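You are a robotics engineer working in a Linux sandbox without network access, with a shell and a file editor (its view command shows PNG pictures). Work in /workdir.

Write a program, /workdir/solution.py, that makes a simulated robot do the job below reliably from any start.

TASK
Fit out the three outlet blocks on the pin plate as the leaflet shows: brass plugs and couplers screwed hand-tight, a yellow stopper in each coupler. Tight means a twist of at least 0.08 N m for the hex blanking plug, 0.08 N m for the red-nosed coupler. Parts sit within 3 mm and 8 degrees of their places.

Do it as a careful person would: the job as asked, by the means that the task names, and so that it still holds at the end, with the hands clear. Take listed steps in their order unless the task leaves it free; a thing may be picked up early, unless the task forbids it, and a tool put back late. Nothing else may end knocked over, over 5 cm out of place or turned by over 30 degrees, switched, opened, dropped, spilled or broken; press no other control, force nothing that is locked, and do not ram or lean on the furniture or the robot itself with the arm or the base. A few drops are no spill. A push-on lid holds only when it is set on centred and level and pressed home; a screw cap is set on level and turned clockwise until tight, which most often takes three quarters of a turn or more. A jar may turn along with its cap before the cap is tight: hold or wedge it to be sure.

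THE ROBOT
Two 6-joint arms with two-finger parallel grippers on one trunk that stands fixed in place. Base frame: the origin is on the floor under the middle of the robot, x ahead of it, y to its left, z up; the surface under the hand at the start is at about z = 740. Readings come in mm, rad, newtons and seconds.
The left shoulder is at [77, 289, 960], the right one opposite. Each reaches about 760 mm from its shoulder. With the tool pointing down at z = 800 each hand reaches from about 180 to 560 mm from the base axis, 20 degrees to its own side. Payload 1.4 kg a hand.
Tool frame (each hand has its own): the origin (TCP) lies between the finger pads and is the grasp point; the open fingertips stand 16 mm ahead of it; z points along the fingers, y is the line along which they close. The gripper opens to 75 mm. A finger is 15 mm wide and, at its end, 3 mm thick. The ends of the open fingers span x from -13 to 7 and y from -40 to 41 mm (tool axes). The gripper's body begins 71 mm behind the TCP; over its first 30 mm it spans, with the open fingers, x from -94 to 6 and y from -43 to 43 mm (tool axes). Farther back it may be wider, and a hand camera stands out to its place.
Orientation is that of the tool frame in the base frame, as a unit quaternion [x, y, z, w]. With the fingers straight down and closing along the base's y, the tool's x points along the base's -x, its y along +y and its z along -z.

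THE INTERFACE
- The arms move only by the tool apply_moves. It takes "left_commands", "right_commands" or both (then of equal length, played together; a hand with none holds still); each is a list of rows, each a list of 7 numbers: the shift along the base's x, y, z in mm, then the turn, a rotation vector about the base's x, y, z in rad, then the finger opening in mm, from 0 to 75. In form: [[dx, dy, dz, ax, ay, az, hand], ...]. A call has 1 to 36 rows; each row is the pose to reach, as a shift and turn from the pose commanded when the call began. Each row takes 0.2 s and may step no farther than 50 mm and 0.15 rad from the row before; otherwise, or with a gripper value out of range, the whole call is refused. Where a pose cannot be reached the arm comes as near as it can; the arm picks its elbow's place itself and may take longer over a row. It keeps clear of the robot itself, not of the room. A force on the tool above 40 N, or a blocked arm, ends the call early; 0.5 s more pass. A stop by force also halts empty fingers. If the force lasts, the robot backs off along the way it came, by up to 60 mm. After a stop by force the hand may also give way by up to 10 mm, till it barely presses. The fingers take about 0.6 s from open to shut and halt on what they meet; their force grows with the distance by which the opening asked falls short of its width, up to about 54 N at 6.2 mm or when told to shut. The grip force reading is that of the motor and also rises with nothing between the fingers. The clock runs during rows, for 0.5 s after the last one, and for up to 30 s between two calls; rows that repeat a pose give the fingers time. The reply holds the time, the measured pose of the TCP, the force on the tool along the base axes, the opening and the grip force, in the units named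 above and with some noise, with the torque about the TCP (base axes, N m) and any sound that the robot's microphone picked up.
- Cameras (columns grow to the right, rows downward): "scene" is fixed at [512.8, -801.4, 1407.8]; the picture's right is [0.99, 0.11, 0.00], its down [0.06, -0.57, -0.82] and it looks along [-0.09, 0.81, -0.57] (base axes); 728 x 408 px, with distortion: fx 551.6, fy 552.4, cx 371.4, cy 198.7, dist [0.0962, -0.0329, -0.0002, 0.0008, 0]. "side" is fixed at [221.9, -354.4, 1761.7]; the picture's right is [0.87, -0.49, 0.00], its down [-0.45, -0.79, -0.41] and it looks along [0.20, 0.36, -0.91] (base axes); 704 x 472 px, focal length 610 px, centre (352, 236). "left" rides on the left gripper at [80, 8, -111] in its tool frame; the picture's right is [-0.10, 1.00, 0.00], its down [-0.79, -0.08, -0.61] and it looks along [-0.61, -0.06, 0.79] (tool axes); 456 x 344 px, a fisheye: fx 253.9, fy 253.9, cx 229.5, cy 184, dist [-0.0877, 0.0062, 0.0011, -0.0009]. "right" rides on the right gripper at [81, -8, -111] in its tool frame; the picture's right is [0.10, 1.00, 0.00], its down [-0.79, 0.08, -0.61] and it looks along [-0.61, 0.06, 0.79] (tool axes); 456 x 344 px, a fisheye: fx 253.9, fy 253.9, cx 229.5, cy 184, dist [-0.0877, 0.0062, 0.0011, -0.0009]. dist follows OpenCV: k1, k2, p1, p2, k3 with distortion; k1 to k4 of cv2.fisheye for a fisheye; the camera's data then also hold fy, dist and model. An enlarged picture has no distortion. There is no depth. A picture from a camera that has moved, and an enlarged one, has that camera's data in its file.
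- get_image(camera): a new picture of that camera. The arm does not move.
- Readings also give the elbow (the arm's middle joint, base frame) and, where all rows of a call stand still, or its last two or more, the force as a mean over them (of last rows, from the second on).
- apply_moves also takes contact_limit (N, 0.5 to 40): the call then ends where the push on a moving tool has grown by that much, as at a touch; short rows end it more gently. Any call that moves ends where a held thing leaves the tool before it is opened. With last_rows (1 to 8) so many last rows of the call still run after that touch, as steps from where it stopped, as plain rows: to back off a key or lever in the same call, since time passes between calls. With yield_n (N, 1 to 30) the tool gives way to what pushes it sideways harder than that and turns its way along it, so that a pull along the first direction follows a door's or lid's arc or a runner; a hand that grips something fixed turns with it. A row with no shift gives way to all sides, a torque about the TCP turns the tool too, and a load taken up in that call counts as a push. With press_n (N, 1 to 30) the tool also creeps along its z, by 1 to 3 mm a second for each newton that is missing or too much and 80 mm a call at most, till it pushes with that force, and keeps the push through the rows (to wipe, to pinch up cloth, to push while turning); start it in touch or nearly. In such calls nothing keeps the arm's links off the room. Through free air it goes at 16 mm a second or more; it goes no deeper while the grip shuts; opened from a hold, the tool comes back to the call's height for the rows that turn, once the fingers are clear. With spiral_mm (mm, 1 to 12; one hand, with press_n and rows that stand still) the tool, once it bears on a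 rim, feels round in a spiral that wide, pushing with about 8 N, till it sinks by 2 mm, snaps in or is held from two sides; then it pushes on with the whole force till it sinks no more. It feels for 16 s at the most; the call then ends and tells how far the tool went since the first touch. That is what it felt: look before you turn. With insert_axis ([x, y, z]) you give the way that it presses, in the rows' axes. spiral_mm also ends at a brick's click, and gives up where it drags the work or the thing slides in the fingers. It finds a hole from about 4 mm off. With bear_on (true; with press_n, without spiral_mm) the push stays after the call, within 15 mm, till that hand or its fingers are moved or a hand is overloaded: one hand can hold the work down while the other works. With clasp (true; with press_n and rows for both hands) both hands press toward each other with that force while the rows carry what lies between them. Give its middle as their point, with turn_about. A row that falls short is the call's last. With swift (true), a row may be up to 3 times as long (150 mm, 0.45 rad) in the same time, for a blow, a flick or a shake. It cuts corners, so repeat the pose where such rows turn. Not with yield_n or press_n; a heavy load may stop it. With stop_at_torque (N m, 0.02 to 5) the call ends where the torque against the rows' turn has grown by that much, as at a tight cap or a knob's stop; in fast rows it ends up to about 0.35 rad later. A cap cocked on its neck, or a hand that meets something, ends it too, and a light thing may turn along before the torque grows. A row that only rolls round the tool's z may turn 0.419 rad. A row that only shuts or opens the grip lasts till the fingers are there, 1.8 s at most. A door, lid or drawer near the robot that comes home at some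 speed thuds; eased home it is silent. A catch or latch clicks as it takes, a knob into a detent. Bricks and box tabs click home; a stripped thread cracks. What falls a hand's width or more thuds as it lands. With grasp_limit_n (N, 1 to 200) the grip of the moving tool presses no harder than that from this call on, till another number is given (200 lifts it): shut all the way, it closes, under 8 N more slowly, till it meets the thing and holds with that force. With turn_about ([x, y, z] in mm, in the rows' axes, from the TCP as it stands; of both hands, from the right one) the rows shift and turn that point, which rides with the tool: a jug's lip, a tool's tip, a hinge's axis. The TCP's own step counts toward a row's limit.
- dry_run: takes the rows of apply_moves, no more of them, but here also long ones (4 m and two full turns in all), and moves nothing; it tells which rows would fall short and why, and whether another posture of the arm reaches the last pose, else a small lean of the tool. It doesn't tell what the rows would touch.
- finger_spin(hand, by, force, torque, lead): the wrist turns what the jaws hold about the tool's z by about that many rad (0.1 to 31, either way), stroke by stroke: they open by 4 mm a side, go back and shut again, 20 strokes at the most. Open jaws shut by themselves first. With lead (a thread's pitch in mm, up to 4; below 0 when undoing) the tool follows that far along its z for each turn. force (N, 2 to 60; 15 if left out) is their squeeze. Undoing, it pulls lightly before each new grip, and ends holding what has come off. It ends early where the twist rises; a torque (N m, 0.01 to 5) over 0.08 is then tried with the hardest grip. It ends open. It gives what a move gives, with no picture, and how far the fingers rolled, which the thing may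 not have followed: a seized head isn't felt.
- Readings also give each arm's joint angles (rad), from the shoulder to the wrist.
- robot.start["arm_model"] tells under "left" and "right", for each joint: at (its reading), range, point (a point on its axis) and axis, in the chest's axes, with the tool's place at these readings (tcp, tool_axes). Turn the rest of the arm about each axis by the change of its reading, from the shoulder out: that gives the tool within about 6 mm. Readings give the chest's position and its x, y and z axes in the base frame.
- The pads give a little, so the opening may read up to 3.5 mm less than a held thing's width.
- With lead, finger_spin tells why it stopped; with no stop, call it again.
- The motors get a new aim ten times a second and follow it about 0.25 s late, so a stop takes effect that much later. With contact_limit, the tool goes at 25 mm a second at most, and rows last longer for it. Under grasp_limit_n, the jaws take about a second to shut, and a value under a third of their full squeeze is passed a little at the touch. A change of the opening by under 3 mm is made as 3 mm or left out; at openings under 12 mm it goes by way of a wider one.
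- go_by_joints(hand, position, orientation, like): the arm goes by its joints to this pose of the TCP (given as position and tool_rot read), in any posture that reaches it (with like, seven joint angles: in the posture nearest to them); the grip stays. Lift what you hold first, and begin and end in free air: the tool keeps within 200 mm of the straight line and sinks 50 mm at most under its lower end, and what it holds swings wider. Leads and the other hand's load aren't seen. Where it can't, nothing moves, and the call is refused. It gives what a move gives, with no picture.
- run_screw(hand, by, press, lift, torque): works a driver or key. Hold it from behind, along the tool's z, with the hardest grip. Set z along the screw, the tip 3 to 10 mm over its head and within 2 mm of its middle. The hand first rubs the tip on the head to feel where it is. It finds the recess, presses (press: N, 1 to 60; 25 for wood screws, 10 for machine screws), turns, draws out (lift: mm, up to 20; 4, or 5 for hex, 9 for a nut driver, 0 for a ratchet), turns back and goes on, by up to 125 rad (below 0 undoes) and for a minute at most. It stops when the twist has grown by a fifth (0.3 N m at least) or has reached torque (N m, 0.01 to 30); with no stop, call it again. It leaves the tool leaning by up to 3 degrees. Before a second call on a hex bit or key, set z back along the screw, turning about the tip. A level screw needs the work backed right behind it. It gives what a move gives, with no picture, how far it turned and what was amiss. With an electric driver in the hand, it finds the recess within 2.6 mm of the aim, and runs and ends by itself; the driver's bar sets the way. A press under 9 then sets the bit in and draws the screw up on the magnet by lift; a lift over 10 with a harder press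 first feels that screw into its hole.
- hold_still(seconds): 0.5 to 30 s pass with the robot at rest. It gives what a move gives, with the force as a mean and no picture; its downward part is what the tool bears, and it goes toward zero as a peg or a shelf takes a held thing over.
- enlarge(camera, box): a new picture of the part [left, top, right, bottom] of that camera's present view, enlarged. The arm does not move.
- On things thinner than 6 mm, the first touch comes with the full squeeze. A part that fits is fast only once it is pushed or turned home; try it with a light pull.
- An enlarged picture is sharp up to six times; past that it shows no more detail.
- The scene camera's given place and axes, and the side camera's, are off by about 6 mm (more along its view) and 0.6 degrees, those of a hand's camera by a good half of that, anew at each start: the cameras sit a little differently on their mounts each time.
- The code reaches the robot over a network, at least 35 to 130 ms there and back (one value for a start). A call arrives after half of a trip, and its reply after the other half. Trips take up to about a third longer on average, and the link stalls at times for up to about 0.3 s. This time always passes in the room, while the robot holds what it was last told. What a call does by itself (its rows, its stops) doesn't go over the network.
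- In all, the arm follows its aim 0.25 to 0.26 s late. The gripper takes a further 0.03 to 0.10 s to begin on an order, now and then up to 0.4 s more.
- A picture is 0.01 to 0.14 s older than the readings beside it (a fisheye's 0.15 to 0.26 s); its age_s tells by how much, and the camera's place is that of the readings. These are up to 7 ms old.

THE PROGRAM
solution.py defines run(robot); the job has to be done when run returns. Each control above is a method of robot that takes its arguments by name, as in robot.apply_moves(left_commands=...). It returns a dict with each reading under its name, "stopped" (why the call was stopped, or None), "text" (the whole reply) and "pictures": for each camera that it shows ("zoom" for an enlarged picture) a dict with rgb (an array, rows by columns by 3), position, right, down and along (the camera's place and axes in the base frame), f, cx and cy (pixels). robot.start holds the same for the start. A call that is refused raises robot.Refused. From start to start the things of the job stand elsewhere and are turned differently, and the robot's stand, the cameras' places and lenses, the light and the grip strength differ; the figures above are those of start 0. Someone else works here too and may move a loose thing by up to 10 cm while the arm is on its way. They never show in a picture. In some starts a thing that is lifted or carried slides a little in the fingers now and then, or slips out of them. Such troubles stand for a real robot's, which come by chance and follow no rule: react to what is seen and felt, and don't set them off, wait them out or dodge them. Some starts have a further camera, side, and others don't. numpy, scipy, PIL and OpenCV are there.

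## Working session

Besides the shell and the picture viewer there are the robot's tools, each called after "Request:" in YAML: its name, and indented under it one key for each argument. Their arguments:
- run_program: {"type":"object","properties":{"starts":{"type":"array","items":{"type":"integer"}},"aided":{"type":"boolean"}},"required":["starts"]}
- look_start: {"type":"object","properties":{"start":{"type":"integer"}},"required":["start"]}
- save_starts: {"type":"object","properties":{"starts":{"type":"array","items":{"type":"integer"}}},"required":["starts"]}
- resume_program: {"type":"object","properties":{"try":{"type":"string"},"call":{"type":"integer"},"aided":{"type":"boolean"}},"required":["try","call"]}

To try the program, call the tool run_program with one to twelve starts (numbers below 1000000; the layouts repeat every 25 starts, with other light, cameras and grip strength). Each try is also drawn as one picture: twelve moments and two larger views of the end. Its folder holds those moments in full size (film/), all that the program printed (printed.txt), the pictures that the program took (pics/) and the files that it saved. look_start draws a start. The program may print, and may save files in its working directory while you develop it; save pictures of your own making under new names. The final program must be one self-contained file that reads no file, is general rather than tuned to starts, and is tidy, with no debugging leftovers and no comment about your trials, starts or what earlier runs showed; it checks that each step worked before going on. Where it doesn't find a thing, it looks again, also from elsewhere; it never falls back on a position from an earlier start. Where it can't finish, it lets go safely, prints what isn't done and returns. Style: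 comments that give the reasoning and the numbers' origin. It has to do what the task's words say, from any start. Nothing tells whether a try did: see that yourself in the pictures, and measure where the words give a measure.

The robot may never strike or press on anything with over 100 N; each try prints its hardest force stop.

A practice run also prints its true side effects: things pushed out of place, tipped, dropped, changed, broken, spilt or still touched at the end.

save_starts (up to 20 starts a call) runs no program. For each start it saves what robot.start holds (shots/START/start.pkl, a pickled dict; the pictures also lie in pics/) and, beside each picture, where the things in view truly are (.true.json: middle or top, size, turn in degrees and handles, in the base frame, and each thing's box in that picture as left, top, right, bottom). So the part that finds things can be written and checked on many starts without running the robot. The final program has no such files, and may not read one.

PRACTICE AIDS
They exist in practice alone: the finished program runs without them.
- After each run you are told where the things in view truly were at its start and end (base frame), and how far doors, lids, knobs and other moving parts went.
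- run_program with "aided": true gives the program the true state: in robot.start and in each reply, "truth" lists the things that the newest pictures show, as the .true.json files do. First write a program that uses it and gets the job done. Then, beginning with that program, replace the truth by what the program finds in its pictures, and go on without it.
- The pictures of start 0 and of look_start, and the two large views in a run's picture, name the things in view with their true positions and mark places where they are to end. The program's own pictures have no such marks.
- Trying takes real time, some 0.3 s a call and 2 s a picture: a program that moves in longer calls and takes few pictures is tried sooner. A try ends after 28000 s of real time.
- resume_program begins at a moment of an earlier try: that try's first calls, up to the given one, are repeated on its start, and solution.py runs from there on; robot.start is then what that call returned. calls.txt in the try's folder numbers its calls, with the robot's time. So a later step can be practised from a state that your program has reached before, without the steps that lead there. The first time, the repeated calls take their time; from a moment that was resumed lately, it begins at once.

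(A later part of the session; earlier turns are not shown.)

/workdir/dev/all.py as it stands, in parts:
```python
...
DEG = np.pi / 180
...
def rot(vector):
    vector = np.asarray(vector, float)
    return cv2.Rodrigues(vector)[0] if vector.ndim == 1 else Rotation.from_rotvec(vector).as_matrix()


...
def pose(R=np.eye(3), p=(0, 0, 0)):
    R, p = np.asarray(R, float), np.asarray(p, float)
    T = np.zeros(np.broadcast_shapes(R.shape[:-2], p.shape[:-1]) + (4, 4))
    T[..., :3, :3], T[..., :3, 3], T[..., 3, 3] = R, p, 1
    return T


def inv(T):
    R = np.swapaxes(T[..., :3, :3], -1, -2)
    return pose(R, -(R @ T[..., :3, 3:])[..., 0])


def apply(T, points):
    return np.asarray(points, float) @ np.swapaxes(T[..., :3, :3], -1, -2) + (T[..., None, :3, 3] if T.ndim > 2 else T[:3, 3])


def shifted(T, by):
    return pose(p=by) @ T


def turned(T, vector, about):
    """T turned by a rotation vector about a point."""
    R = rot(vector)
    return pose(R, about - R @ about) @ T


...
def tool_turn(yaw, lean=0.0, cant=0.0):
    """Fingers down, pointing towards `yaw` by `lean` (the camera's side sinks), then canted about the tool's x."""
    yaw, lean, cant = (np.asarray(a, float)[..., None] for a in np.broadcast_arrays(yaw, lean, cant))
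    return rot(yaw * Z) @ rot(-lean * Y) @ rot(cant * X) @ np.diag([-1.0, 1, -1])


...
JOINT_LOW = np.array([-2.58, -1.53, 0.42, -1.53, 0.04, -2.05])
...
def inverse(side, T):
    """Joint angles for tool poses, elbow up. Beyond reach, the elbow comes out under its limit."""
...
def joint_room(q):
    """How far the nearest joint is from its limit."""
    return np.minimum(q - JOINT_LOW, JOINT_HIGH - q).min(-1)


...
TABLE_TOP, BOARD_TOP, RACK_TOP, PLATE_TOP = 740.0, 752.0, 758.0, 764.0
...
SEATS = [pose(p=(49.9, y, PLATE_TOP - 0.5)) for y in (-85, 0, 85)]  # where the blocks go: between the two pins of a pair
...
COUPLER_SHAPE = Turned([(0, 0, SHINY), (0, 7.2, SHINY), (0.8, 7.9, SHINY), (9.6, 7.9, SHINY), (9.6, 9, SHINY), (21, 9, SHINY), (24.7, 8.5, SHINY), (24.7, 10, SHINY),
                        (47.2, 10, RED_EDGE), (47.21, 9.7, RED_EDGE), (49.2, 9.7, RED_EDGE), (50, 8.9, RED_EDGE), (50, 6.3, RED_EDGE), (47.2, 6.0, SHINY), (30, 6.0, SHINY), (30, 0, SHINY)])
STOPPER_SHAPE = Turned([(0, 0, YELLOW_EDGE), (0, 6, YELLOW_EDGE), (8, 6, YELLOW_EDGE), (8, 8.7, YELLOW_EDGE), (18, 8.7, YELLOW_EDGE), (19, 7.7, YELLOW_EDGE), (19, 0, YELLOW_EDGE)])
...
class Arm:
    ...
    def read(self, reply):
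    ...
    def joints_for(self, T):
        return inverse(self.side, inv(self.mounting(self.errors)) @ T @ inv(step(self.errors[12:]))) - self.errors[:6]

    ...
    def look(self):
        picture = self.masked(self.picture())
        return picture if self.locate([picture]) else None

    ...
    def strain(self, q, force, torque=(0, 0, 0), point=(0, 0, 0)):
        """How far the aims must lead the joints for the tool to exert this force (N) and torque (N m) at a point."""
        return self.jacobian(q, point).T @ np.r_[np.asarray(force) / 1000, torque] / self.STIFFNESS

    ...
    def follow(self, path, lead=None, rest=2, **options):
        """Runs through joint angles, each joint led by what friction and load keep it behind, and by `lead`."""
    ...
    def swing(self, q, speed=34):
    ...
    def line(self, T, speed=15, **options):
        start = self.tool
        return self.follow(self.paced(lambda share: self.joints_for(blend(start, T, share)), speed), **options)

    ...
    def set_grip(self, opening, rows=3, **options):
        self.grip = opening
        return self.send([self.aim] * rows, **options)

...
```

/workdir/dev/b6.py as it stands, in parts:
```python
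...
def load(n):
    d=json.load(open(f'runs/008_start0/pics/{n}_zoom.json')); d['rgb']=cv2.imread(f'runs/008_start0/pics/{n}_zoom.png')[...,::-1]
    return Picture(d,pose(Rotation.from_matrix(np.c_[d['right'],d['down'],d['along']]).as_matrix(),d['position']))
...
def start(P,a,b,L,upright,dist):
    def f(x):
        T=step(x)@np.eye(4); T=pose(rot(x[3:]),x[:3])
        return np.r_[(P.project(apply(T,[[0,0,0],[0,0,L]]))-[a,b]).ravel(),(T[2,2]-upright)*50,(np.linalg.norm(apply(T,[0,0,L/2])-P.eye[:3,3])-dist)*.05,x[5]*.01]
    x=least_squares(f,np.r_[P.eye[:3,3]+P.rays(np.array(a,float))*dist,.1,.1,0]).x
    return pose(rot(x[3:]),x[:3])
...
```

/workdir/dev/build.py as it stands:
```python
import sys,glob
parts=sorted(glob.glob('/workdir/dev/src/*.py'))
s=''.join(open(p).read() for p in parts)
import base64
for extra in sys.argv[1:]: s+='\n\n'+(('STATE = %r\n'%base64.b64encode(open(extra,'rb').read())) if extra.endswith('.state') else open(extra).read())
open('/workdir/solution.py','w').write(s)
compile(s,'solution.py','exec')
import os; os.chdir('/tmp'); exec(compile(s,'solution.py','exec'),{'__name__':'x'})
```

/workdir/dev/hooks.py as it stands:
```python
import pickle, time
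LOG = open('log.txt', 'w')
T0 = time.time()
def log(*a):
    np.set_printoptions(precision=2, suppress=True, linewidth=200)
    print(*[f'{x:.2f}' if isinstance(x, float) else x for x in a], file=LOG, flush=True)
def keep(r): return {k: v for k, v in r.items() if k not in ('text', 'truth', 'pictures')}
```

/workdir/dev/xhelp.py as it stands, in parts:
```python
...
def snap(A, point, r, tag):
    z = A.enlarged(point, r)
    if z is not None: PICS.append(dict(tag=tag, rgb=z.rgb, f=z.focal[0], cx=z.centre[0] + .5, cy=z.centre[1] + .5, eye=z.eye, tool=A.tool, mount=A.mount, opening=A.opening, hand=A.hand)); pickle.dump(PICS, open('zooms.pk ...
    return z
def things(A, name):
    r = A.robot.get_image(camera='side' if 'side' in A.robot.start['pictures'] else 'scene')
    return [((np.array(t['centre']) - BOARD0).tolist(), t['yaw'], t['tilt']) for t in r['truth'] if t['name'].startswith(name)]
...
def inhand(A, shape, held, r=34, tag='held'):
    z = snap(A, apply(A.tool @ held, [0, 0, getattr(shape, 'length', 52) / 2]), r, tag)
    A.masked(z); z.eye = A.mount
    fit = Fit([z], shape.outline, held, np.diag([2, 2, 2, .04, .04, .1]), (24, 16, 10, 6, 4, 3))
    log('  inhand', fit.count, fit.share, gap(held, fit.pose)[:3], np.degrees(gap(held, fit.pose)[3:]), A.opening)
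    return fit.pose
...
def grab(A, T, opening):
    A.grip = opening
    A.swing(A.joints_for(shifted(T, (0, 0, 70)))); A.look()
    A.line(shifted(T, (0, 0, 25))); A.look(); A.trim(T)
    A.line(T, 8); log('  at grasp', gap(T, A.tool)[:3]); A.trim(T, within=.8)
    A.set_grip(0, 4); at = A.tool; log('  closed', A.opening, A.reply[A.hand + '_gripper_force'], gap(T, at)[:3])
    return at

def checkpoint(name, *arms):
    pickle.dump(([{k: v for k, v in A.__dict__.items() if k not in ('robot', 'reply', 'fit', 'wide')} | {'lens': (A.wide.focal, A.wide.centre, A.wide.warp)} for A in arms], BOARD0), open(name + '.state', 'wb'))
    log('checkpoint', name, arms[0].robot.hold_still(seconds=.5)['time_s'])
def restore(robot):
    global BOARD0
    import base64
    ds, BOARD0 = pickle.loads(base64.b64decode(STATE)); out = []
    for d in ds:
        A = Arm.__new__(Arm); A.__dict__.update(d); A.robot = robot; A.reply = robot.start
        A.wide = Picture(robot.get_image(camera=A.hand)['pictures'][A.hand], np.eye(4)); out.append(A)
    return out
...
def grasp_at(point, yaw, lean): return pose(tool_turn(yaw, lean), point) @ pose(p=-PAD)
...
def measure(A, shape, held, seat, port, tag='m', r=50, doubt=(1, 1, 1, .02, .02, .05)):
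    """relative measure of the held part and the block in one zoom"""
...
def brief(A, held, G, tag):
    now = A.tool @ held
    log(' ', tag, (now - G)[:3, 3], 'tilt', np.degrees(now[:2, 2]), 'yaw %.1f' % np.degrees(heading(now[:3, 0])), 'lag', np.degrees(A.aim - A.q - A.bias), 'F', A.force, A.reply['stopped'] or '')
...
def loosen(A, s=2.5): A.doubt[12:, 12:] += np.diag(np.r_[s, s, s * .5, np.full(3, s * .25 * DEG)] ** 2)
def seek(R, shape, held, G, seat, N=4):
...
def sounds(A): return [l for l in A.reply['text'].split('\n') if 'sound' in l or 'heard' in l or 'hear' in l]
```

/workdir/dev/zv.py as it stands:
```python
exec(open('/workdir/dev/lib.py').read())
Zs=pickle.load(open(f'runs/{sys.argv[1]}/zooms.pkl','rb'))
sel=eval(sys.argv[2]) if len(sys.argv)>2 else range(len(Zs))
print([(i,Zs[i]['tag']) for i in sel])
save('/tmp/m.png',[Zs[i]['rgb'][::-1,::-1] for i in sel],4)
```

```bash
cd /workdir && cat runs/019_start0/log.txt | cut -c1-150; python3 dev/zv.py 019_start0 "list(range(max(0,len(Zs)-8),len(Zs)))"; grep hold_still runs/019_start0/calls.txt
```

```text
  turn 0 [ 2.7  -1.35 -4.05] tilt [-0.    0.02] yaw -9.9 lag [-0.08  1.52  0.13  0.91 -0.01  0.42] F [-1.5 -1.4  3.6] 
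      [] [-0.06 -0.07  0.02] 17.80 54.60 119.00
    see m part 41 0.49 [ 4.94  0.24 -3.34] [-0.09  0.01  0.49] block True 87 1.00 [-2.58  1.24  0.05]
  SEEN [ 5.03 -0.68 -7.34] tilt [0.01 0.06] yaw -9.3 lag [-0.08  1.52  0.13  0.91 -0.01  0.42] F [-1.5 -1.4  3.6] 
[([149.0, -42.0, 763.0], 80.0, 0), ([137.0, -146.0, 763.0], 153.0, 0), ([30.0, 0.0, 796.0], -102.0, 0)]
  back [-1.01  1.57 -3.65] tilt [-0.33  0.74] yaw 109.3 lag [ 0.01  0.95 -0.92  0.55 -0.47 -0.24] F [-2.92 -2.69 -0.09] 
  shut [-1.52  2.04 -3.76] tilt [-0.11  0.85] yaw 109.4 lag [-0.04  0.54 -0.15 -0.07 -0.41 -0.17] F [-2.03 -1.64  0.08] 
      18.50 16.10 127.80
  turn 1 [ 1.94 -0.97 -5.57] tilt [ 0.33 -0.11] yaw -11.0 lag [-0.09  1.42  0.31  0.8   0.04  0.33] F [-0.6 -0.6  2.8] 
      [] [ 0.03 -0.07  0.03] 18.50 15.90 132.10
  back [ 0.62 -1.26 -2.94] tilt [-0.09  0.89] yaw 109.1 lag [-0.12  0.25  0.68 -0.59 -0.44 -0.33] F [-3.43 -2.14 -0.14] 
  shut [-0.48 -1.23 -3.21] tilt [0.15 0.84] yaw 109.2 lag [-0.13  0.27  0.6  -0.7  -0.24 -0.22] F [-1.15 -0.6   0.67] 
      18.50 17.00 140.40
  turn 2 [ 0.61 -1.43 -4.27] tilt [ 0.88 -0.23] yaw -10.7 lag [0.03 1.41 0.72 0.1  0.53 0.64] F [2.3 2.3 6. ] 
      [] [-0.01 -0.04  0.  ] 18.50 15.80 145.20
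  back [ 0.7  -1.01 -3.84] tilt [-0.45  0.58] yaw 109.0 lag [-0.13  1.   -0.87  0.71 -0.44 -0.4 ] F [-3.52 -2.65  0.06] 
  shut [-0.07 -0.12 -5.48] tilt [-0.07  0.56] yaw 109.3 lag [-0.17  0.41 -0.1   0.19 -0.16 -0.14] F [-1.61 -1.01  0.47] 
      18.50 16.70 154.50
  turn 3 [ 1.97 -1.07 -6.63] tilt [0.22 0.02] yaw -10.3 lag [-0.14  1.47  0.15  1.03 -0.03  0.98] F [0.4 1.9 4.5] 
      [] [-0.12 -0.07  0.1 ] 18.50 16.40 159.10
    see m part 20 0.24 [-0.07  0.14  0.47] [-0.06  0.06 -0.92] block True 86 1.00 [-2.62  1.07  0.01]
  SEEN [-0.71  0.18 -6.15] tilt [0.39 0.15] yaw -10.0 lag [-0.14  1.47  0.15  1.03 -0.03  0.98] F [0.4 1.9 4.5] 
[([149.0, -42.0, 763.0], 80.0, 0), ([137.0, -146.0, 763.0], 153.0, 0), ([30.0, 0.0, 795.0], -102.0, 0)]
  back [ 0.51  1.99 -3.44] tilt [-0.39  0.62] yaw 108.1 lag [ 0.08  0.84 -0.38  0.36 -0.54 -0.39] F [-1.27 -0.93 -0.19] 
  shut [-1.81  2.   -4.3 ] tilt [0.52 0.77] yaw 108.6 lag [ 0.09 -0.02  1.11 -1.17 -0.01  0.09] F [-0.7  -0.29  1.33] 
      18.50 16.00 168.80
  turn 4 [ 2.1  -0.33 -5.62] tilt [ 0.45 -0.05] yaw -11.2 lag [-0.12  1.05  1.31 -0.01  0.04  0.11] F [3.4 3.3 4.8] 
      [] [-0.05  0.01  0.02] 18.50 15.80 174.40
  back [ 0.14  0.05 -4.63] tilt [-0.58  0.78] yaw 109.3 lag [-0.06  0.86 -0.58  0.51 -0.68 -0.34] F [-3.33 -2.78 -0.21] 
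  shut [-0.37  0.56 -4.71] tilt [-0.36  0.75] yaw 109.5 lag [-0.07  0.59 -0.08  0.09 -0.49 -0.17] F [-1.25 -1.58  0.33] 
      18.50 16.20 182.40
  turn 5 [ 2.01 -1.05 -6.31] tilt [ 0.45 -0.01] yaw -11.0 lag [-0.07  1.2   0.97  0.21  0.05  0.36] F [-3.2 -2.4  2.6] 
      [] [ 0.06 -0.09  0.05] 18.50 16.10 186.60
  back [ 1.45 -0.11 -4.37] tilt [-0.49  0.48] yaw 108.9 lag [-0.13  0.79 -0.29  0.46 -0.41 -0.56] F [-1.06 -0.75 -0.03] 
  shut [-0.02 -0.25 -4.54] tilt [-0.13  0.62] yaw 109.2 lag [-0.18  0.57  0.1  -0.13 -0.26 -0.3 ] F [-2.29 -1.66  0.25] 
      18.50 16.50 195.40
  turn 6 [ 1.31 -0.7  -5.96] tilt [ 0.52 -0.42] yaw -11.3 lag [-0.01  1.66  0.26  0.6   0.36  0.08] F [1.1 1.  3.3] 
      [] [ 0.   -0.04  0.01] 18.50 16.20 200.20
    see m part 33 0.38 [ 0.78 -0.05  0.27] [-0.01 -0.01  0.59] block True 88 1.00 [-3.04  1.15 -0.19]
  SEEN [-1.    0.21 -5.9 ] tilt [ 0.59 -0.23] yaw -10.3 lag [-0.01  1.66  0.26  0.6   0.36  0.08] F [1.1 1.  3.3] 
[([149.0, -42.0, 763.0], 80.0, 0), ([137.0, -146.0, 763.0], 153.0, 0), ([30.0, 0.0, 793.0], -102.0, 0)]
  back [ 0.24  2.45 -5.58] tilt [-0.21  0.42] yaw 108.8 lag [ 0.17  0.88 -0.68  0.67 -0.25 -0.29] F [-2.06 -1.16  0.56] 
  shut [-2.13  3.35 -5.21] tilt [0.28 0.59] yaw 109.3 lag [-0.01  0.46  0.24 -0.38 -0.03  0.02] F [-0.53 -0.71  0.65] 
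      18.50 16.00 209.40
  turn 7 [ 3.02 -1.18 -6.42] tilt [-0.    0.09] yaw -10.7 lag [-0.14  1.51  0.53  0.68 -0.27  0.7 ] F [-2.2 -0.5  2.5] 
      [] [ 0.   -0.09  0.04] 18.50 16.10 214.80
  back [-1.29  0.49 -5.94] tilt [-0.46  0.71] yaw 109.2 lag [-0.14  1.11 -1.06  0.75 -0.57 -0.58] F [-2.15 -1.17  0.18] 
  shut [-1.04  1.32 -5.47] tilt [-0.21  0.77] yaw 109.6 lag [-0.15  0.39  0.45 -0.38 -0.4  -0.13] F [-1.04 -0.77  0.51] 
      18.50 16.40 223.40
  turn 8 [ 2.78 -1.13 -6.6 ] tilt [-0.15 -0.07] yaw -9.6 lag [-0.14  2.   -0.37  1.51 -0.08  1.75] F [0.3 0.3 4.8] 
      [] [-0.02  0.    0.17] 18.50 16.40 229.60
checkpoint k8 230.70
  back [ 1.04 -1.27 -5.33] tilt [-0.47  0.74] yaw 109.2 lag [-0.14  0.87 -0.35  0.21 -0.57 -0.26] F [-2.32 -1.51  0.04] 
  shut [-0.31 -1.14 -5.36] tilt [0.04 0.91] yaw 109.4 lag [-0.17  0.3   0.76 -0.89 -0.35 -0.06] F [-1.95 -1.49  1.09] 
      18.50 16.00 239.60
  turn 9 [ 0.36 -1.54 -5.52] tilt [-0.4   0.75] yaw 104.0 lag [-0.01 -0.07  0.25 -0.15 -0.14  0.04] F [-2.2 -1.1 -2.5] stopped in row 3 (right hand): 
      [] [-0.01 -0.01  0.06] 18.90 16.60 240.80
    see m part 35 0.39 [ 1.78 -0.19  0.16] [ 0.13 -0.02  2.56] block True 126 0.97 [ 0.42 -1.84 -0.75]
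  SEEN [ 0.46 -1.77 -6.17] tilt [-0.31  1.16] yaw 107.6 lag [-0.01 -0.07  0.25 -0.15 -0.14  0.04] F [-2.2 -1.1 -2.5] stopped in row 3 (right hand): th
[([149.0, -42.0, 763.0], 80.0, 0), ([137.0, -146.0, 763.0], 153.0, 0), ([30.0, 0.0, 793.0], 16.0, 0)]
time_s: 240.8
left_position: [253.1, 450.1, 999.5]
left_tool_rot: [0.0, 1.0, 0.003, 0.001]
left_ft_force: [0.0, -0.3, 0.1]
left_ft_torque: [-0.01, 0.02, -0.05]
left_grip_width: 71.8
left_gripper_force: 0.0
left_joint angles: [-0.562, 0.03, 0.0, 1.717, 1.389, 1.574, -0.562]
left_elbow: [84.0, 315.1, 1224.2]
right_position: [427.9, 17.9, 806.7]
right_tool_rot: [0.782, -0.611, -0.116, -0.034]
right_ft_force: [-2.2, -1.1, -2.5]
right_ft_torque: [-0.01, -0.01, 0.06]
right_grip_width: 18.9
right_gripper_force: 16.6
right_joint angles: [0.709, 1.066, 0.0, 0.888, 1.166, 1.33, -1.103]
right_elbow: [249.9, -136.0, 1088.1]
right joints allow a turn about the tool's z of: [3.316, -0.873]
chest position: [-0.0, -0.1, 960.0]
chest axes: [[1.0, 0.0, 0.0], [0.0, 1.0, 0.0], [0.0, 0.0, 1.0]]
stopped in row 3 (right hand): the torque grew by the amount asked; the commanded pose is now the measured one
checkpoint tight 242.10
[(0, 'm'), (1, 'm'), (2, 'm'), (3, 'm')]
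47 75.0 s hold_still
69 101.4 s hold_still
78 114.9 s hold_still
128 230.7 s hold_still
136 242.1 s hold_still
```

```bash
cd /workdir && cat >> dev/xhelp.py <<'E'
def strokes(R, shape, held, G, seat, name, by=-120 * DEG, N=3):
    tip = held[:3, 3]; S = R.tool; about = apply(S, tip)
    def path(sink): return [R.joints_for(shifted(turned(S, s * by * Z, about), -sink * Z)) for s in np.linspace(0, 1, 17)]
    sink = 0
    for k in range(20):
        P = path(sink)
        ok = R.follow(P[1:], [R.strain(q, -N * Z, point=tip) for q in P[1:]], rest=1, stop_at_torque=.2)
        brief(R, held, G, 'turn %d' % k); log('     ', sounds(R), R.torque, R.opening, R.reply['time_s'], things(R, name) if k % 2 == 0 or not ok else '')
        if not ok: break
        sink += .445 + (k == 0)
        R.follow([P[-1]], rest=0); R.set_grip(36, 1)
        R.follow(path(sink)[-3::-2], swift=True)
        R.set_grip(0, 1, grasp_limit_n=20)
E
cat > dev/e11.py <<'E'
def run(robot):
    L, R = restore(robot); R.lost_aim = False
    R.set_grip(36, 1, grasp_limit_n=200); R.line(shifted(R.tool, 60 * Z)); R.look(); snap(R, SEATS[1][:3, 3] + 30 * Z, 50, 'plug in')
    B = pose(rot(-90 * DEG * Z), (85, -230, BOARD_TOP))
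    T = grasp_at((85, -230, BOARD_TOP + 38), 0, .35)
    at = grab(R, T, 36); held = inv(at) @ B
    R.line(shifted(T, (0, 0, 60))); held = inhand(R, COUPLER_SHAPE, held, 36)
    held = held @ pose(rot(90 * DEG * Z))
    G = pose(rot((40 + 60) * DEG * Z), (70, 0, 789.5))
    goal = G @ inv(held)
    R.swing(R.joints_for(shifted(goal, (0, 0, 45)))); R.look(); log(np.degrees(R.q))
    R.line(shifted(goal, (0, 0, 8)), 8); loosen(R); held = measure(R, COUPLER_SHAPE, held, SEATS[1], G[:3, 3], r=58); brief(R, held, G, 'hover')
    log(seek(R, COUPLER_SHAPE, held, G, SEATS[1]), things(R, 'red'))
    strokes(R, COUPLER_SHAPE, held, G, SEATS[1], 'red'); R.lost_aim = False
    R.set_grip(36, 1, grasp_limit_n=200); R.line(shifted(R.tool, 60 * Z)); R.look(); snap(R, G[:3, 3] + 20 * Z, 50, 'coupler in')
    B = pose(rot(-90 * DEG * Z), (-85, -230, BOARD_TOP))
    T = grasp_at((-85, -230, BOARD_TOP + 20), 0, .3)
    at = grab(R, T, 36); held = inv(at) @ B
    R.line(shifted(T, (0, 0, 60))); held = inhand(R, STOPPER_SHAPE, held, 24)
    R.held = held = held @ pose(rot(90 * DEG * Z))
    R.G = G = pose(rot(50 * DEG * Z), (70, 0, 832)); goal = G @ inv(held)
    R.line(shifted(T, (0, 0, 130))); R.swing(R.joints_for(shifted(goal, (0, 0, 45)))); R.look(); log(np.degrees(R.q))
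    R.line(shifted(goal, (0, 0, 10)), 8); R.look(); snap(R, G[:3, 3] - 10 * Z, 60, 'stopper'); snap(R, G[:3, 3], 24, 'stopper')
    checkpoint('stopper', L, R)
E
python3 dev/build.py dev/hooks.py dev/xhelp.py runs/019_start0/tight.state dev/e11.py
```

```text
(no output)
```

Request:
resume_program:
  try: "019_start0"
  call: 136
  aided: true

```text
start 0: the program ran to its end; ended at 601 s after 188 calls; force stops 0; side effects: ob dust1 is still touched; picture: runs/020_start0/film.png
truly, at the start (base frame, mm): twin-port outlet block middle [468.0, 235.0, 765.0], turned 0.0 degrees; yellow dust stopper middle [225.0, -190.0, 749.0], turned -95.0 degrees; twin-port outlet block middle [468.0, 322.0, 765.0], turned 0.0 degrees; yellow dust stopper middle [310.0, -195.0, 761.0], turned -90.0 degrees; twin-port outlet block middle [267.0, 216.0, 765.0], turned 33.0 degrees; yellow dust stopper middle [310.0, -250.0, 761.0], turned -90.0 degrees; hex blanking plug middle [544.0, -7.0, 763.0], turned 80.0 degrees; red-nosed coupler middle [551.0, -169.0, 760.0], turned 86.0 degrees; hex blanking plug middle [532.0, -111.0, 763.0], turned 153.0 degrees; red-nosed coupler middle [480.0, -195.0, 777.0], turned -90.0 degrees; hex blanking plug middle [395.0, -250.0, 763.0], turned -90.0 degrees; red-nosed coupler middle [527.0, -251.0, 762.0], turned -11.0 degrees; outlet parts board middle [395.0, 35.0, 749.0], turned -90.0 degrees; pin plate middle [437.0, 35.0, 762.0], turned -90.0 degrees; outlet block leaflet middle [730.0, 12.0, 873.0], turned -83.0 degrees
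truly, at the end (base frame, mm): twin-port outlet block middle [433.0, 35.0, 776.0], turned -1.0 degrees; yellow dust stopper middle [225.0, -190.0, 749.0], turned -95.0 degrees; twin-port outlet block middle [468.0, 322.0, 765.0], turned 0.0 degrees; yellow dust stopper middle [462.0, 37.0, 858.0], turned -39.0 degrees; twin-port outlet block middle [267.0, 216.0, 765.0], turned 33.0 degrees; yellow dust stopper middle [310.0, -250.0, 761.0], turned -90.0 degrees; hex blanking plug middle [544.0, -7.0, 763.0], turned 80.0 degrees; red-nosed coupler middle [553.0, -169.0, 759.0], turned 85.0 degrees; hex blanking plug middle [532.0, -111.0, 763.0], turned 153.0 degrees; red-nosed coupler middle [577.0, 118.0, 749.0], turned -127.0 degrees; hex blanking plug middle [425.0, 35.0, 792.0], turned 16.0 degrees; red-nosed coupler middle [527.0, -251.0, 762.0], turned -12.0 degrees; pin plate middle [437.0, 35.0, 762.0], turned -90.0 degrees; outlet parts board middle [395.0, 35.0, 749.0], turned -90.0 degrees; outlet block leaflet middle [730.0, 12.0, 873.0], turned -83.0 degrees
```

```bash
cd /workdir; cat runs/020_start0/log.txt | cut -c1-170; python3 dev/zv.py 020_start0 "sorted(set([0,1,2,3]+list(range(max(0,len(Zs)-4),len(Zs)))))"; grep hold_still runs/020_start0/calls.txt
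```

```text
  at grasp [-0.19 -0.37 -1.89]
  closed 18.90 54.00 [-0.4   0.08 -1.88]
  inhand 85 0.51 [ 0.08 -0.09  0.32] [-0.46 -0.24 -0.22] 18.90
[ 35.68  69.18  19.36  88.35  69.91 -64.98]
    see m part 84 0.50 [ 0.49  0.26 -0.44] [0.11 0.2  0.07] block False 30 0.18 [0. 0. 0.]
  hover [-2.    0.78  7.48] tilt [0.29 0.37] yaw 100.7 lag [ 0.03 -1.93  4.8  -3.36 -0.21  0.21] F [-0.26 -0.34  0.08] 
  down [-0.21 -1.2  -3.2 ] tilt [0.84 0.51] yaw 99.9 lag [-0.03 -7.27 13.36 -7.64 -0.22  0.4 ] F [-0.37 -0.1  -0.82] 
  press [-4.89  8.49  2.92] tilt [ 0.58 -0.57] yaw 100.2 lag [-0.7  -0.78  6.18 -2.57  1.18 -0.65] F [0.2 0.5 3.7] 
    see m part 86 0.61 [-0.02 -0.    0.16] [0.03 0.04 0.03] block False 24 0.15 [0. 0. 0.]
  SEEN [-4.89  8.47  3.08] tilt [ 0.6  -0.52] yaw 100.3 lag [-0.7  -0.78  6.18 -2.57  1.18 -0.65] F [0.2 0.5 3.7] 
    slide 0.3 [-2.99  6.82  2.89] tilt [ 0.36 -0.61] yaw 100.2 lag [-0.93 -0.22  5.31 -1.91  2.6  -0.55] F [-2.9  0.4  3.6] 
    slide 0.5 [0.46 1.78 2.91] tilt [ 0.03 -0.13] yaw 99.9 lag [-0.75 -0.12  5.19 -1.86  2.77 -0.42] F [-4.1 -0.9  4.3] 
    slide 0.6 [ 3.14 -0.81  2.81] tilt [-0.41  0.1 ] yaw 99.9 lag [-0.76  0.33  4.3  -1.17  3.11 -0.21] F [-1.3  0.8  5.1] 
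    see m part 90 0.58 [-0.16 -0.16  0.33] [-0.12  0.03  0.03] block False 20 0.14 [0. 0. 0.]
  SEEN [0.14 0.27 3.37] tilt [0.26 0.28] yaw 99.9 lag [-0.17 -2.16  8.28 -4.05  0.68 -0.22] F [ 0.3 -0.9  2.8] 
    slide 0.3 [ 0.51 -0.26  3.22] tilt [0.14 0.26] yaw 99.7 lag [-0.17 -0.92  7.32 -1.69  0.91 -0.09] F [-0.8 -1.1  2.8] 
    slide 0.5 [ 1.34 -1.01  3.03] tilt [-0.2   0.25] yaw 99.7 lag [-0.22  0.84  3.96  1.23  1.06  0.11] F [2.2 2.1 7.6] 
    slide 0.6 [ 0.94 -2.06  2.95] tilt [-0.06  0.43] yaw 99.7 lag [-0.28  0.64  4.61  1.61  1.33  0.31] F [0.4 1.2 5.4] 
    slide 0.8 [-0.11 -2.68  2.86] tilt [0.12 0.6 ] yaw 99.6 lag [-0.4   0.82  4.49  2.43  1.59  0.28] F [0.  1.7 5.4] 
    see m part 88 0.53 [-0.09 -0.15  0.25] [-0.11  0.05  0.02] block False 21 0.15 [0. 0. 0.]
  SEEN [-0.38 -1.23  2.25] tilt [0.52 0.58] yaw 99.7 lag [-0.01 -3.36 10.45 -4.74  0.69  0.01] F [-1.4 -0.9  2.1] 
    slide 0.3 [-0.48  1.86  3.38] tilt [0.04 0.19] yaw 99.8 lag [ 0.04 -0.84  6.27 -4.6  -0.62 -0.61] F [-1.8 -1.8  4.6] 
    see m part 94 0.60 [-0.13 -0.17  0.3 ] [-0.08  0.03  0.03] block False 12 0.08 [0. 0. 0.]
  SEEN [-0.98  1.05  3.51] tilt [0.29 0.44] yaw 99.9 lag [ 0.01 -0.3   4.44 -1.78  0.37  0.06] F [0.2 1.4 6.2] 
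    slide 0.3 [ 0.46 -1.08  2.93] tilt [0.12 0.61] yaw 99.7 lag [-0.5  -1.76  8.44 -4.62  1.47 -0.47] F [-0.6  0.5  6.3] 
    slide 0.5 [ 1.68 -1.08  3.18] tilt [-0.18  0.42] yaw 99.7 lag [-0.66 -0.42  5.72 -3.05  2.19 -0.57] F [-1.6  0.   4.6] 
    see m part 93 0.58 [-0.1  -0.13  0.25] [-0.05  0.05  0.06] block False 11 0.08 [0. 0. 0.]
  SEEN [-0.42 -0.    3.16] tilt [0.32 0.48] yaw 99.8 lag [-0.11 -0.43  4.67 -1.91  0.66 -0.06] F [0.2 1.3 4.3] 
    slide 0.3 [ 1.49 -0.22  3.44] tilt [0.05 0.13] yaw 99.7 lag [-0.18 -1.11  6.81 -4.95  1.22 -0.63] F [-0.1  0.2  6.3] 
    slide 0.5 [ 2.82 -0.28  3.41] tilt [-0.23  0.19] yaw 99.8 lag [-0.32 -1.47  7.31 -5.92  1.46 -0.67] F [-0.6  0.7  7.1] 
    see m part 90 0.57 [-0.17 -0.12  0.24] [-0.03  0.09  0.02] block False 20 0.15 [0. 0. 0.]
  SEEN [ 1.04 -0.07  3.34] tilt [0.18 0.35] yaw 99.8 lag [-0.07  0.02  3.76 -1.41  0.56 -0.02] F [-0.7  0.9  3.6] 
    slide 0.3 [-0.3   1.75  2.9 ] tilt [0.09 0.09] yaw 100.0 lag [ 0.14 -0.49  6.27 -1.26 -0.55  0.16] F [ 0.1 -0.5  2.7] 
    slide 0.5 [-0.47  1.39  2.64] tilt [ 0.01 -0.  ] yaw 100.0 lag [ 0.33  0.74  3.95  0.86 -0.98  0.45] F [-1.1 -0.4  3.4] 
    slide 0.6 [-1.23  1.76  3.04] tilt [0.24 0.1 ] yaw 100.1 lag [ 0.43 -0.33  6.41  0.15 -1.41  0.62] F [1.8 0.4 5.9] 
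    slide 0.8 [-10.94  -0.04   3.15] tilt [1.98 0.6 ] yaw 100.3 lag [ 0.38 -0.04  6.12 -0.6  -1.28  0.74] F [1.  0.1 7.1] 
None [([158.0, -204.0, 759.0], 85.0, 115), ([77.0, -6.0, 814.0], 10.0, 3), ([132.0, -286.0, 762.0], -12.0, 91)]
  turn 0 [-10.86  -6.15  -0.57] tilt [-0.24 -1.23] yaw -20.3 lag [ 0.24  1.21  0.53  0.17 -0.68  0.21] F [-2.2 -1.7  1.1] 
      [] [-0.01 -0.02  0.04] 18.50 309.70 [([158.0, -204.0, 759.0], 85.0, 115), ([59.0, -8.0, 815.0], -117.0, 4), ([132.0, -286.0, 762.0], -12.0, 91)]
  turn 1 [-16.26  -6.04  -9.14] tilt [ 1.27 -1.28] yaw -20.0 lag [ 0.27  0.44  0.55 -0.15  0.37  0.43] F [-4.  -4.5 -0.2] 
      [] [0.03 0.01 0.05] 0.00 322.80 
  turn 2 [-15.97  -5.1  -10.58] tilt [ 1.29 -1.2 ] yaw -20.1 lag [ 0.19 -0.06  1.29 -0.51  0.29  0.22] F [-2.5 -1.9  0.7] 
      [] [0.04 0.   0.03] 0.00 335.60 [([158.0, -204.0, 759.0], 85.0, 115), ([182.0, 83.0, 749.0], -127.0, 89), ([132.0, -286.0, 762.0], -12.0, 91)]
  turn 3 [-16.36  -5.82 -11.23] tilt [ 1.13 -1.46] yaw -19.8 lag [ 0.27  0.81 -0.45  0.75  0.45  0.57] F [-2.1 -2.2  0.1] 
      [] [ 0.04 -0.02  0.03] 0.00 348.60 
  turn 4 [-16.05  -4.71 -11.25] tilt [ 1.27 -1.34] yaw -20.2 lag [ 0.18  0.04  1.14 -0.39  0.36  0.11] F [-3.3 -2.2 -0.4] 
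      [] [ 0.04 -0.02  0.  ] 0.00 361.40 [([158.0, -204.0, 759.0], 85.0, 115), ([182.0, 83.0, 749.0], -127.0, 89), ([132.0, -286.0, 762.0], -12.0, 91)]
  turn 5 [-16.06  -5.59 -12.26] tilt [ 1.14 -1.4 ] yaw -20.1 lag [0.25 0.52 0.08 0.39 0.36 0.31] F [-2.1 -3.1 -0.5] 
      [] [-0.01  0.    0.01] 0.70 374.40 
  turn 6 [-15.13  -4.17 -12.42] tilt [ 1.26 -1.4 ] yaw -19.9 lag [ 0.22 -0.22  1.57 -0.43  0.45  0.39] F [-3.3 -3.9  0.8] 
      [] [-0.01 -0.01  0.03] 0.00 387.40 [([158.0, -204.0, 759.0], 85.0, 115), ([182.0, 83.0, 749.0], -127.0, 89), ([132.0, -286.0, 762.0], -12.0, 91)]
  turn 7 [-15.73  -5.43 -12.67] tilt [ 1.24 -1.5 ] yaw -19.9 lag [0.32 0.42 0.39 0.22 0.53 0.49] F [-2.2 -2.   0.3] 
      [] [ 0.01  0.   -0.03] 0.40 400.30 
  turn 8 [-16.32  -6.18 -12.72] tilt [ 1.49 -1.34] yaw -20.1 lag [ 0.35  0.19  0.95 -0.45  0.55  0.37] F [-2.  -2.1 -0.6] 
      [] [0.04 0.   0.01] 0.00 413.10 [([158.0, -204.0, 759.0], 85.0, 115), ([182.0, 83.0, 749.0], -127.0, 89), ([132.0, -286.0, 762.0], -12.0, 91)]
  turn 9 [-16.18  -5.47 -15.48] tilt [ 1.28 -1.23] yaw -20.2 lag [ 0.21  0.    0.77 -0.05  0.28  0.13] F [1.5 0.9 0. ] 
      [] [-0.01  0.02  0.05] 0.40 426.00 
  turn 10 [-16.43  -5.91 -14.25] tilt [ 1.36 -1.43] yaw -20.1 lag [0.32 0.42 0.35 0.08 0.54 0.36] F [-2.3 -3.1 -0.1] 
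      [] [0.06 0.   0.  ] 0.00 439.00 [([158.0, -204.0, 759.0], 85.0, 115), ([182.0, 83.0, 749.0], -127.0, 89), ([132.0, -286.0, 762.0], -12.0, 91)]
  turn 11 [-16.03  -4.69 -16.06] tilt [ 1.36 -1.46] yaw -20.2 lag [ 0.25 -0.03  0.9  -0.05  0.53  0.17] F [-2.  -1.5 -1.6] 
      [] [0.02 0.   0.03] 0.00 452.00 
  turn 12 [-16.2   -6.63 -15.42] tilt [ 1.18 -1.18] yaw -20.1 lag [0.26 0.46 0.2  0.17 0.21 0.31] F [-2.6 -2.2 -0.3] 
      [] [ 0.01 -0.01  0.03] 0.00 465.10 [([158.0, -204.0, 759.0], 85.0, 115), ([182.0, 83.0, 749.0], -127.0, 89), ([132.0, -286.0, 762.0], -12.0, 91)]
  turn 13 [-16.61  -4.25 -16.5 ] tilt [ 1.3  -1.16] yaw -19.9 lag [ 0.06 -0.17  1.28 -0.38  0.28  0.33] F [-2.8 -2.7  0.1] 
      [] [-0.01  0.    0.04] 0.00 478.20 
  turn 14 [-16.06  -5.9  -16.71] tilt [ 1.39 -1.24] yaw -20.2 lag [ 0.29 -0.04  1.08 -0.39  0.38  0.2 ] F [-3.3 -5.1 -0.6] 
      [] [ 0.05 -0.04  0.01] 0.00 491.20 [([158.0, -204.0, 759.0], 85.0, 115), ([182.0, 83.0, 749.0], -127.0, 89), ([132.0, -286.0, 762.0], -12.0, 91)]
  turn 15 [-15.31  -6.22 -17.25] tilt [ 1.22 -1.54] yaw -20.1 lag [0.42 0.43 0.12 0.47 0.53 0.37] F [-1.2 -1.   0.6] 
      [] [ 0.02 -0.02 -0.03] 0.40 504.10 
  turn 16 [-15.55  -5.03 -16.76] tilt [ 1.13 -1.46] yaw -20.3 lag [0.25 0.25 0.69 0.02 0.35 0.08] F [1.2 2.1 0.9] 
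      [] [-0.02  0.03  0.  ] 0.00 517.00 [([158.0, -204.0, 759.0], 85.0, 115), ([182.0, 83.0, 749.0], -127.0, 89), ([132.0, -286.0, 762.0], -12.0, 91)]
  turn 17 [-15.61  -5.45 -17.84] tilt [ 1.35 -1.48] yaw -20.3 lag [ 0.35  0.06  0.92 -0.16  0.53  0.15] F [-3.2 -2.6  0.4] 
      [] [ 0.   -0.01  0.03] 0.40 530.00 
  turn 18 [-16.13  -5.38 -17.52] tilt [ 1.36 -1.52] yaw -19.9 lag [0.33 0.34 0.56 0.05 0.63 0.5 ] F [-1.3 -0.4 -0.4] 
      [] [0.   0.04 0.  ] 0.00 542.80 [([158.0, -204.0, 759.0], 85.0, 115), ([182.0, 83.0, 749.0], -127.0, 89), ([132.0, -286.0, 762.0], -12.0, 91)]
  turn 19 [-16.63  -5.26 -18.82] tilt [ 1.34 -1.57] yaw -20.1 lag [0.29 0.43 0.2  0.29 0.61 0.22] F [ 0.4  0.3 -0.2] 
      [] [-0.01  0.02  0.07] 0.00 555.70 
  at grasp [-2.86  0.28  2.22]
  closed 16.60 53.70 [1.56 0.71 2.48]
  inhand 20 0.38 [-0.76  2.07 -1.08] [ 3.74 -0.66  0.12] 16.60
[ 37.79  67.78  18.14  87.92  85.32 -13.8 ]
checkpoint stopper 600.70
[(0, 'plug in'), (1, 'held'), (2, 'm'), (3, 'm'), (9, 'coupler in'), (10, 'held'), (11, 'stopper'), (12, 'stopper')]
47 75.0 s hold_still
69 101.4 s hold_still
78 114.9 s hold_still
128 230.7 s hold_still
136 242.1 s hold_still
324 600.7 s hold_still
```

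View /tmp/m.png

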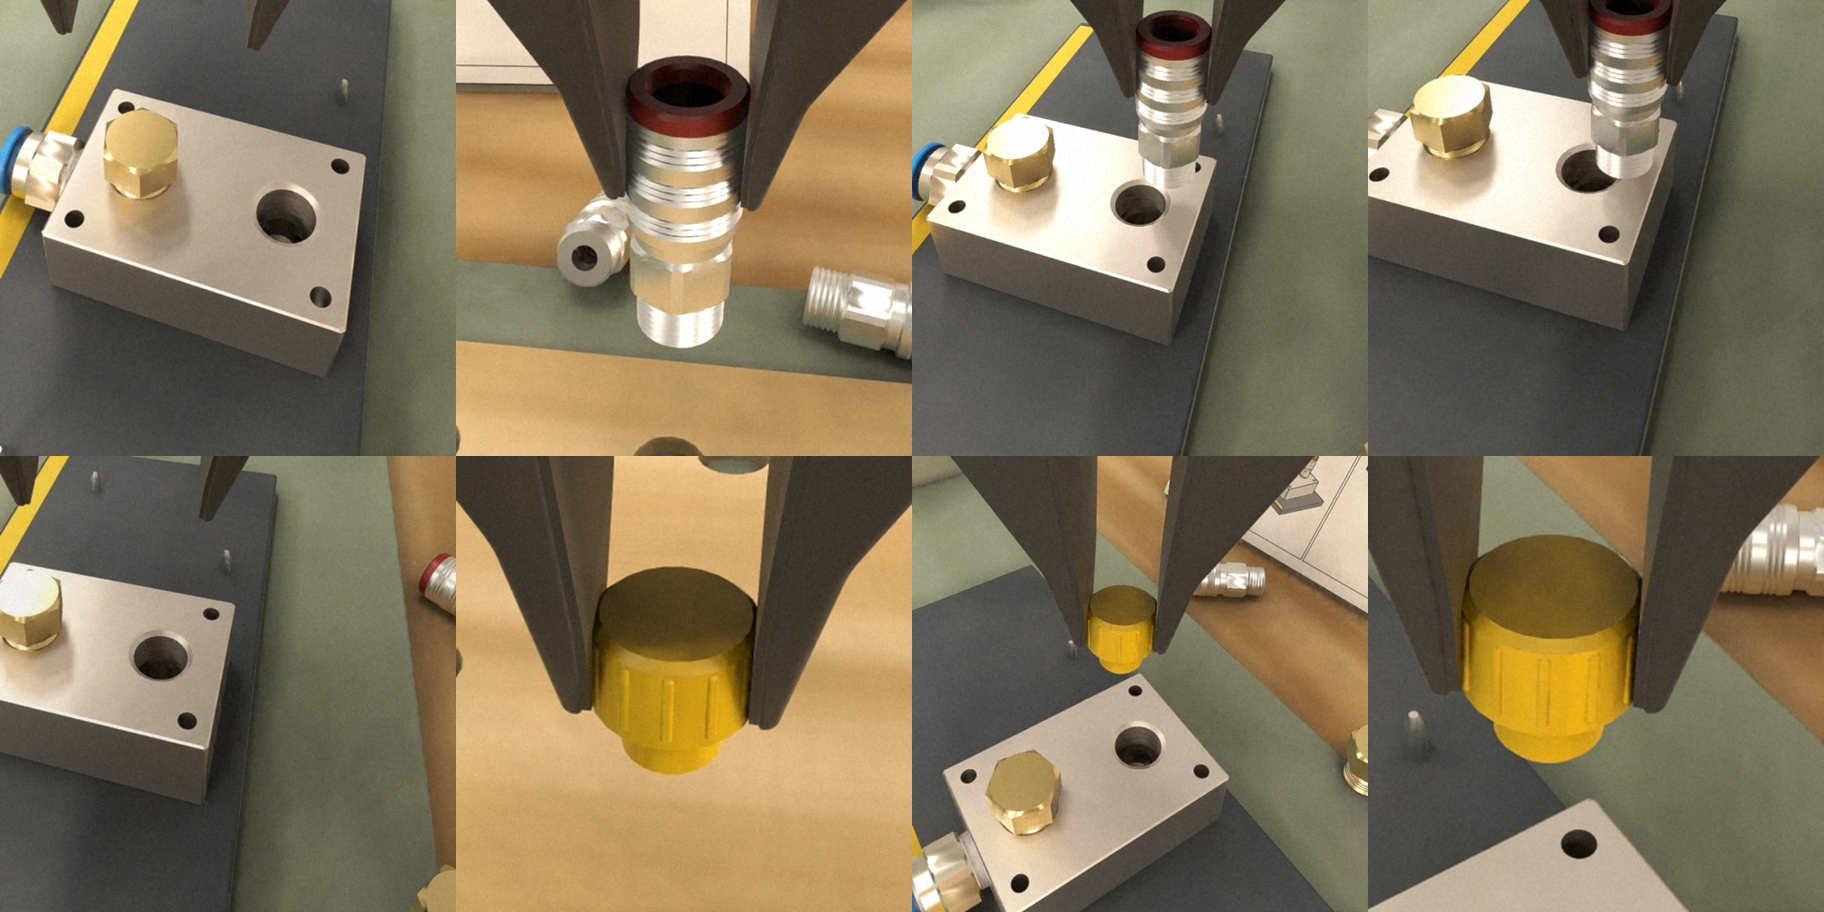

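```bash
cd /workdir && cat > /tmp/t.py <<'E'
exec(open('/workdir/dev/lib.py').read())
JOINT_LOW[2]=.55
PAD=np.array([-1.,0,8])
for z in (805,820,842):
  print('z',z)
  for d in (300,350,400,450,480,500,525,545,560):
    out=[]
    for span in (0,60,120,180):
        ok=[]
        for lean in np.arange(-.3,1.01,.05):
            best=max(joint_room(inverse(1,pose(tool_turn(np.radians(c+np.linspace(-span/2,span/2,9)),lean),(60+d,300,z))@pose(p=-PAD))).min() for c in range(-90,91,10))
            if best>.1: ok.append(lean)
        out.append('%5.2f..%4.2f'%(min(ok),max(ok)) if ok else '     -     ')
    print(d,' | '.join(out))
E
python3 /tmp/t.py; ls -la --time-style=full-iso runs | head -30; python3 - <<'E'
import pickle
s=pickle.load(open('/workdir/shots/0/start.pkl','rb'))
for j in s['arm_model']['left']['joints'] if 'joints' in s['arm_model']['left'] else s['arm_model']['left'].items(): print(j)
E
```

```text
z 805
300 -0.30..1.00 | -0.30..0.95 | -0.30..0.90 | -0.30..0.75
350 -0.30..1.00 | -0.30..1.00 | -0.30..1.00 | -0.30..0.80
400 -0.30..1.00 | -0.30..1.00 | -0.25..1.00 | -0.25..0.85
450 -0.30..1.00 | -0.30..1.00 | -0.10..1.00 | -0.10..0.90
480 -0.30..1.00 | -0.00..1.00 |  0.05..1.00 |  0.05..0.85
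500 -0.30..1.00 |  0.10..1.00 |  0.15..1.00 |  0.15..0.75
525  0.25..1.00 |  0.25..1.00 |  0.25..1.00 |      -     
545  0.30..1.00 |  0.35..1.00 |  0.45..1.00 |      -     
560  0.35..1.00 |  0.40..1.00 |  0.55..1.00 |      -     
z 820
300 -0.30..1.00 | -0.30..0.95 | -0.30..0.95 | -0.30..0.75
350 -0.30..1.00 | -0.30..1.00 | -0.30..1.00 | -0.30..0.80
400 -0.30..1.00 | -0.30..1.00 | -0.20..1.00 | -0.20..0.85
450 -0.30..1.00 | -0.25..1.00 | -0.05..1.00 | -0.05..0.90
480 -0.30..1.00 | -0.00..1.00 |  0.05..1.00 |  0.05..0.85
500 -0.30..1.00 |  0.10..1.00 |  0.15..1.00 |  0.15..0.65
525  0.25..1.00 |  0.25..1.00 |  0.30..1.00 |      -     
545  0.30..1.00 |  0.35..1.00 |  0.45..1.00 |      -     
560  0.40..1.00 |  0.40..1.00 |  0.60..1.00 |      -     
z 842
300 -0.30..1.00 | -0.30..1.00 | -0.30..0.95 | -0.30..0.75
350 -0.30..1.00 | -0.30..1.00 | -0.30..1.00 | -0.30..0.80
400 -0.30..1.00 | -0.30..1.00 | -0.20..1.00 | -0.20..0.85
450 -0.30..1.00 | -0.20..1.00 | -0.05..1.00 | -0.05..0.90
480 -0.30..1.00 |  0.05..1.00 |  0.10..1.00 |  0.10..0.75
500 -0.30..1.00 |  0.15..1.00 |  0.15..1.00 |  0.15..0.55
525  0.25..1.00 |  0.30..1.00 |  0.35..1.00 |      -     
545  0.35..1.00 |  0.35..1.00 |  0.50..1.00 |      -     
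560  0.40..1.00 |  0.45..1.00 |  0.65..1.00 |      -     
total 84
drwxr-xr-x 21 agent agent 4096 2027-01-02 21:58:29.361758923 +0000 .
drwxr-xr-x  7 agent agent 4096 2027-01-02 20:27:05.393023578 +0000 ..
drwxr-xr-x  3 agent agent 4096 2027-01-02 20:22:42.033548863 +0000 002_start1
drwxr-xr-x  4 agent agent 4096 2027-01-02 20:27:28.189559322 +0000 004_start0
drwxr-xr-x  4 agent agent 4096 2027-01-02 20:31:03.933567207 +0000 005_start0
drwxr-xr-x  4 agent agent 4096 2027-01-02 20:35:37.641577211 +0000 006_start0
drwxr-xr-x  4 agent agent 4096 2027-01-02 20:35:38.989577260 +0000 006_start8
drwxr-xr-x  4 agent agent 4096 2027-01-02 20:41:50.589590842 +0000 007_start0
drwxr-xr-x  4 agent agent 4096 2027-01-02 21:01:36.601634190 +0000 008_start0
drwxr-xr-x  4 agent agent 4096 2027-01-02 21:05:35.401642918 +0000 009_start0
drwxr-xr-x  4 agent agent 4096 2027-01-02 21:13:10.525659552 +0000 010_start0
drwxr-xr-x  4 agent agent 4096 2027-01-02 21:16:26.769666725 +0000 011_start0
drwxr-xr-x  4 agent agent 4096 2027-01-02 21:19:12.341672776 +0000 012_start0
drwxr-xr-x  4 agent agent 4096 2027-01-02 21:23:41.085682598 +0000 013_start0
drwxr-xr-x  4 agent agent 4096 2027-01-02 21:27:02.117689946 +0000 014_start0
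drwxr-xr-x  4 agent agent 4096 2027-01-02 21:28:41.873693592 +0000 015_start0
drwxr-xr-x  4 agent agent 4096 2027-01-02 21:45:43.105730917 +0000 016_start0
drwxr-xr-x  4 agent agent 4096 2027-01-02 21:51:03.453742626 +0000 017_start0
drwxr-xr-x  4 agent agent 4096 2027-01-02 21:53:15.989747470 +0000 018_start0
drwxr-xr-x  4 agent agent 4096 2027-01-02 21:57:39.773757111 +0000 019_start0
drwxr-xr-x  4 agent agent 4096 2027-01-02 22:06:27.141776386 +0000 020_start0
('at', [0.57544, 0.32725, 0.0, 1.48039, 1.32959, 1.56469, 0.57072])
('range', [[-2.58309, 3.01942], [-1.53589, 2.05949], [0.0, 0.0], [0.03491, 3.05433], [-1.53589, 1.53589], [0.03491, 3.10669], [-2.05949, 2.05949]])
('point', [[60.0, 300.0, -40.9], [76.8, 289.1, 0.0], [76.8, 289.1, 0.0], [148.0, 242.9, 250.0], [359.6, 105.6, 250.8], [393.0, 84.0, 177.0], [359.9, 105.2, 141.5]])
('axis', [[0.0, 0.0, -1.0], [0.5442, 0.8389, 0.0], [0.0, 0.0, 0.0], [0.5442, 0.8389, 0.0], [0.5442, 0.8389, 0.0], [0.8389, -0.5442, 0.0044], [-0.0004, 0.0076, 1.0]])
('slides', [False, False, False, False, False, False, False])
('tcp', [315.9, 104.4, 10.5])
('tool_axes', [[-1.0, 0.0048, -0.0004], [0.0048, 1.0, -0.0076], [0.0004, -0.0076, -1.0]])
```

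```bash
cd /workdir && sed -n 215,232p runs/020_start0/calls.txt; sed -n 84,96p runs/019_start0/calls.txt
```

```text
215 370.1 s apply_moves
216 374.4 s apply_moves
217 375.5 s apply_moves
218 376.4 s apply_moves
219 380.6 s apply_moves
220 383.2 s apply_moves
221 387.4 s apply_moves
222 387.5 s get_image
223 388.3 s apply_moves
224 389.3 s apply_moves
225 393.5 s apply_moves
226 396.1 s apply_moves
227 400.3 s apply_moves
228 401.1 s apply_moves
229 402.1 s apply_moves
230 406.3 s apply_moves
231 408.9 s apply_moves
232 413.1 s apply_moves
84 120.1 s apply_moves
85 121.3 s apply_moves
86 125.5 s apply_moves
87 127.8 s apply_moves
88 132.1 s apply_moves
89 132.8 s apply_moves
90 134.2 s apply_moves
91 138.4 s apply_moves
92 140.4 s apply_moves
93 145.2 s apply_moves
94 146.8 s apply_moves
95 148.0 s apply_moves
96 152.4 s apply_moves
```

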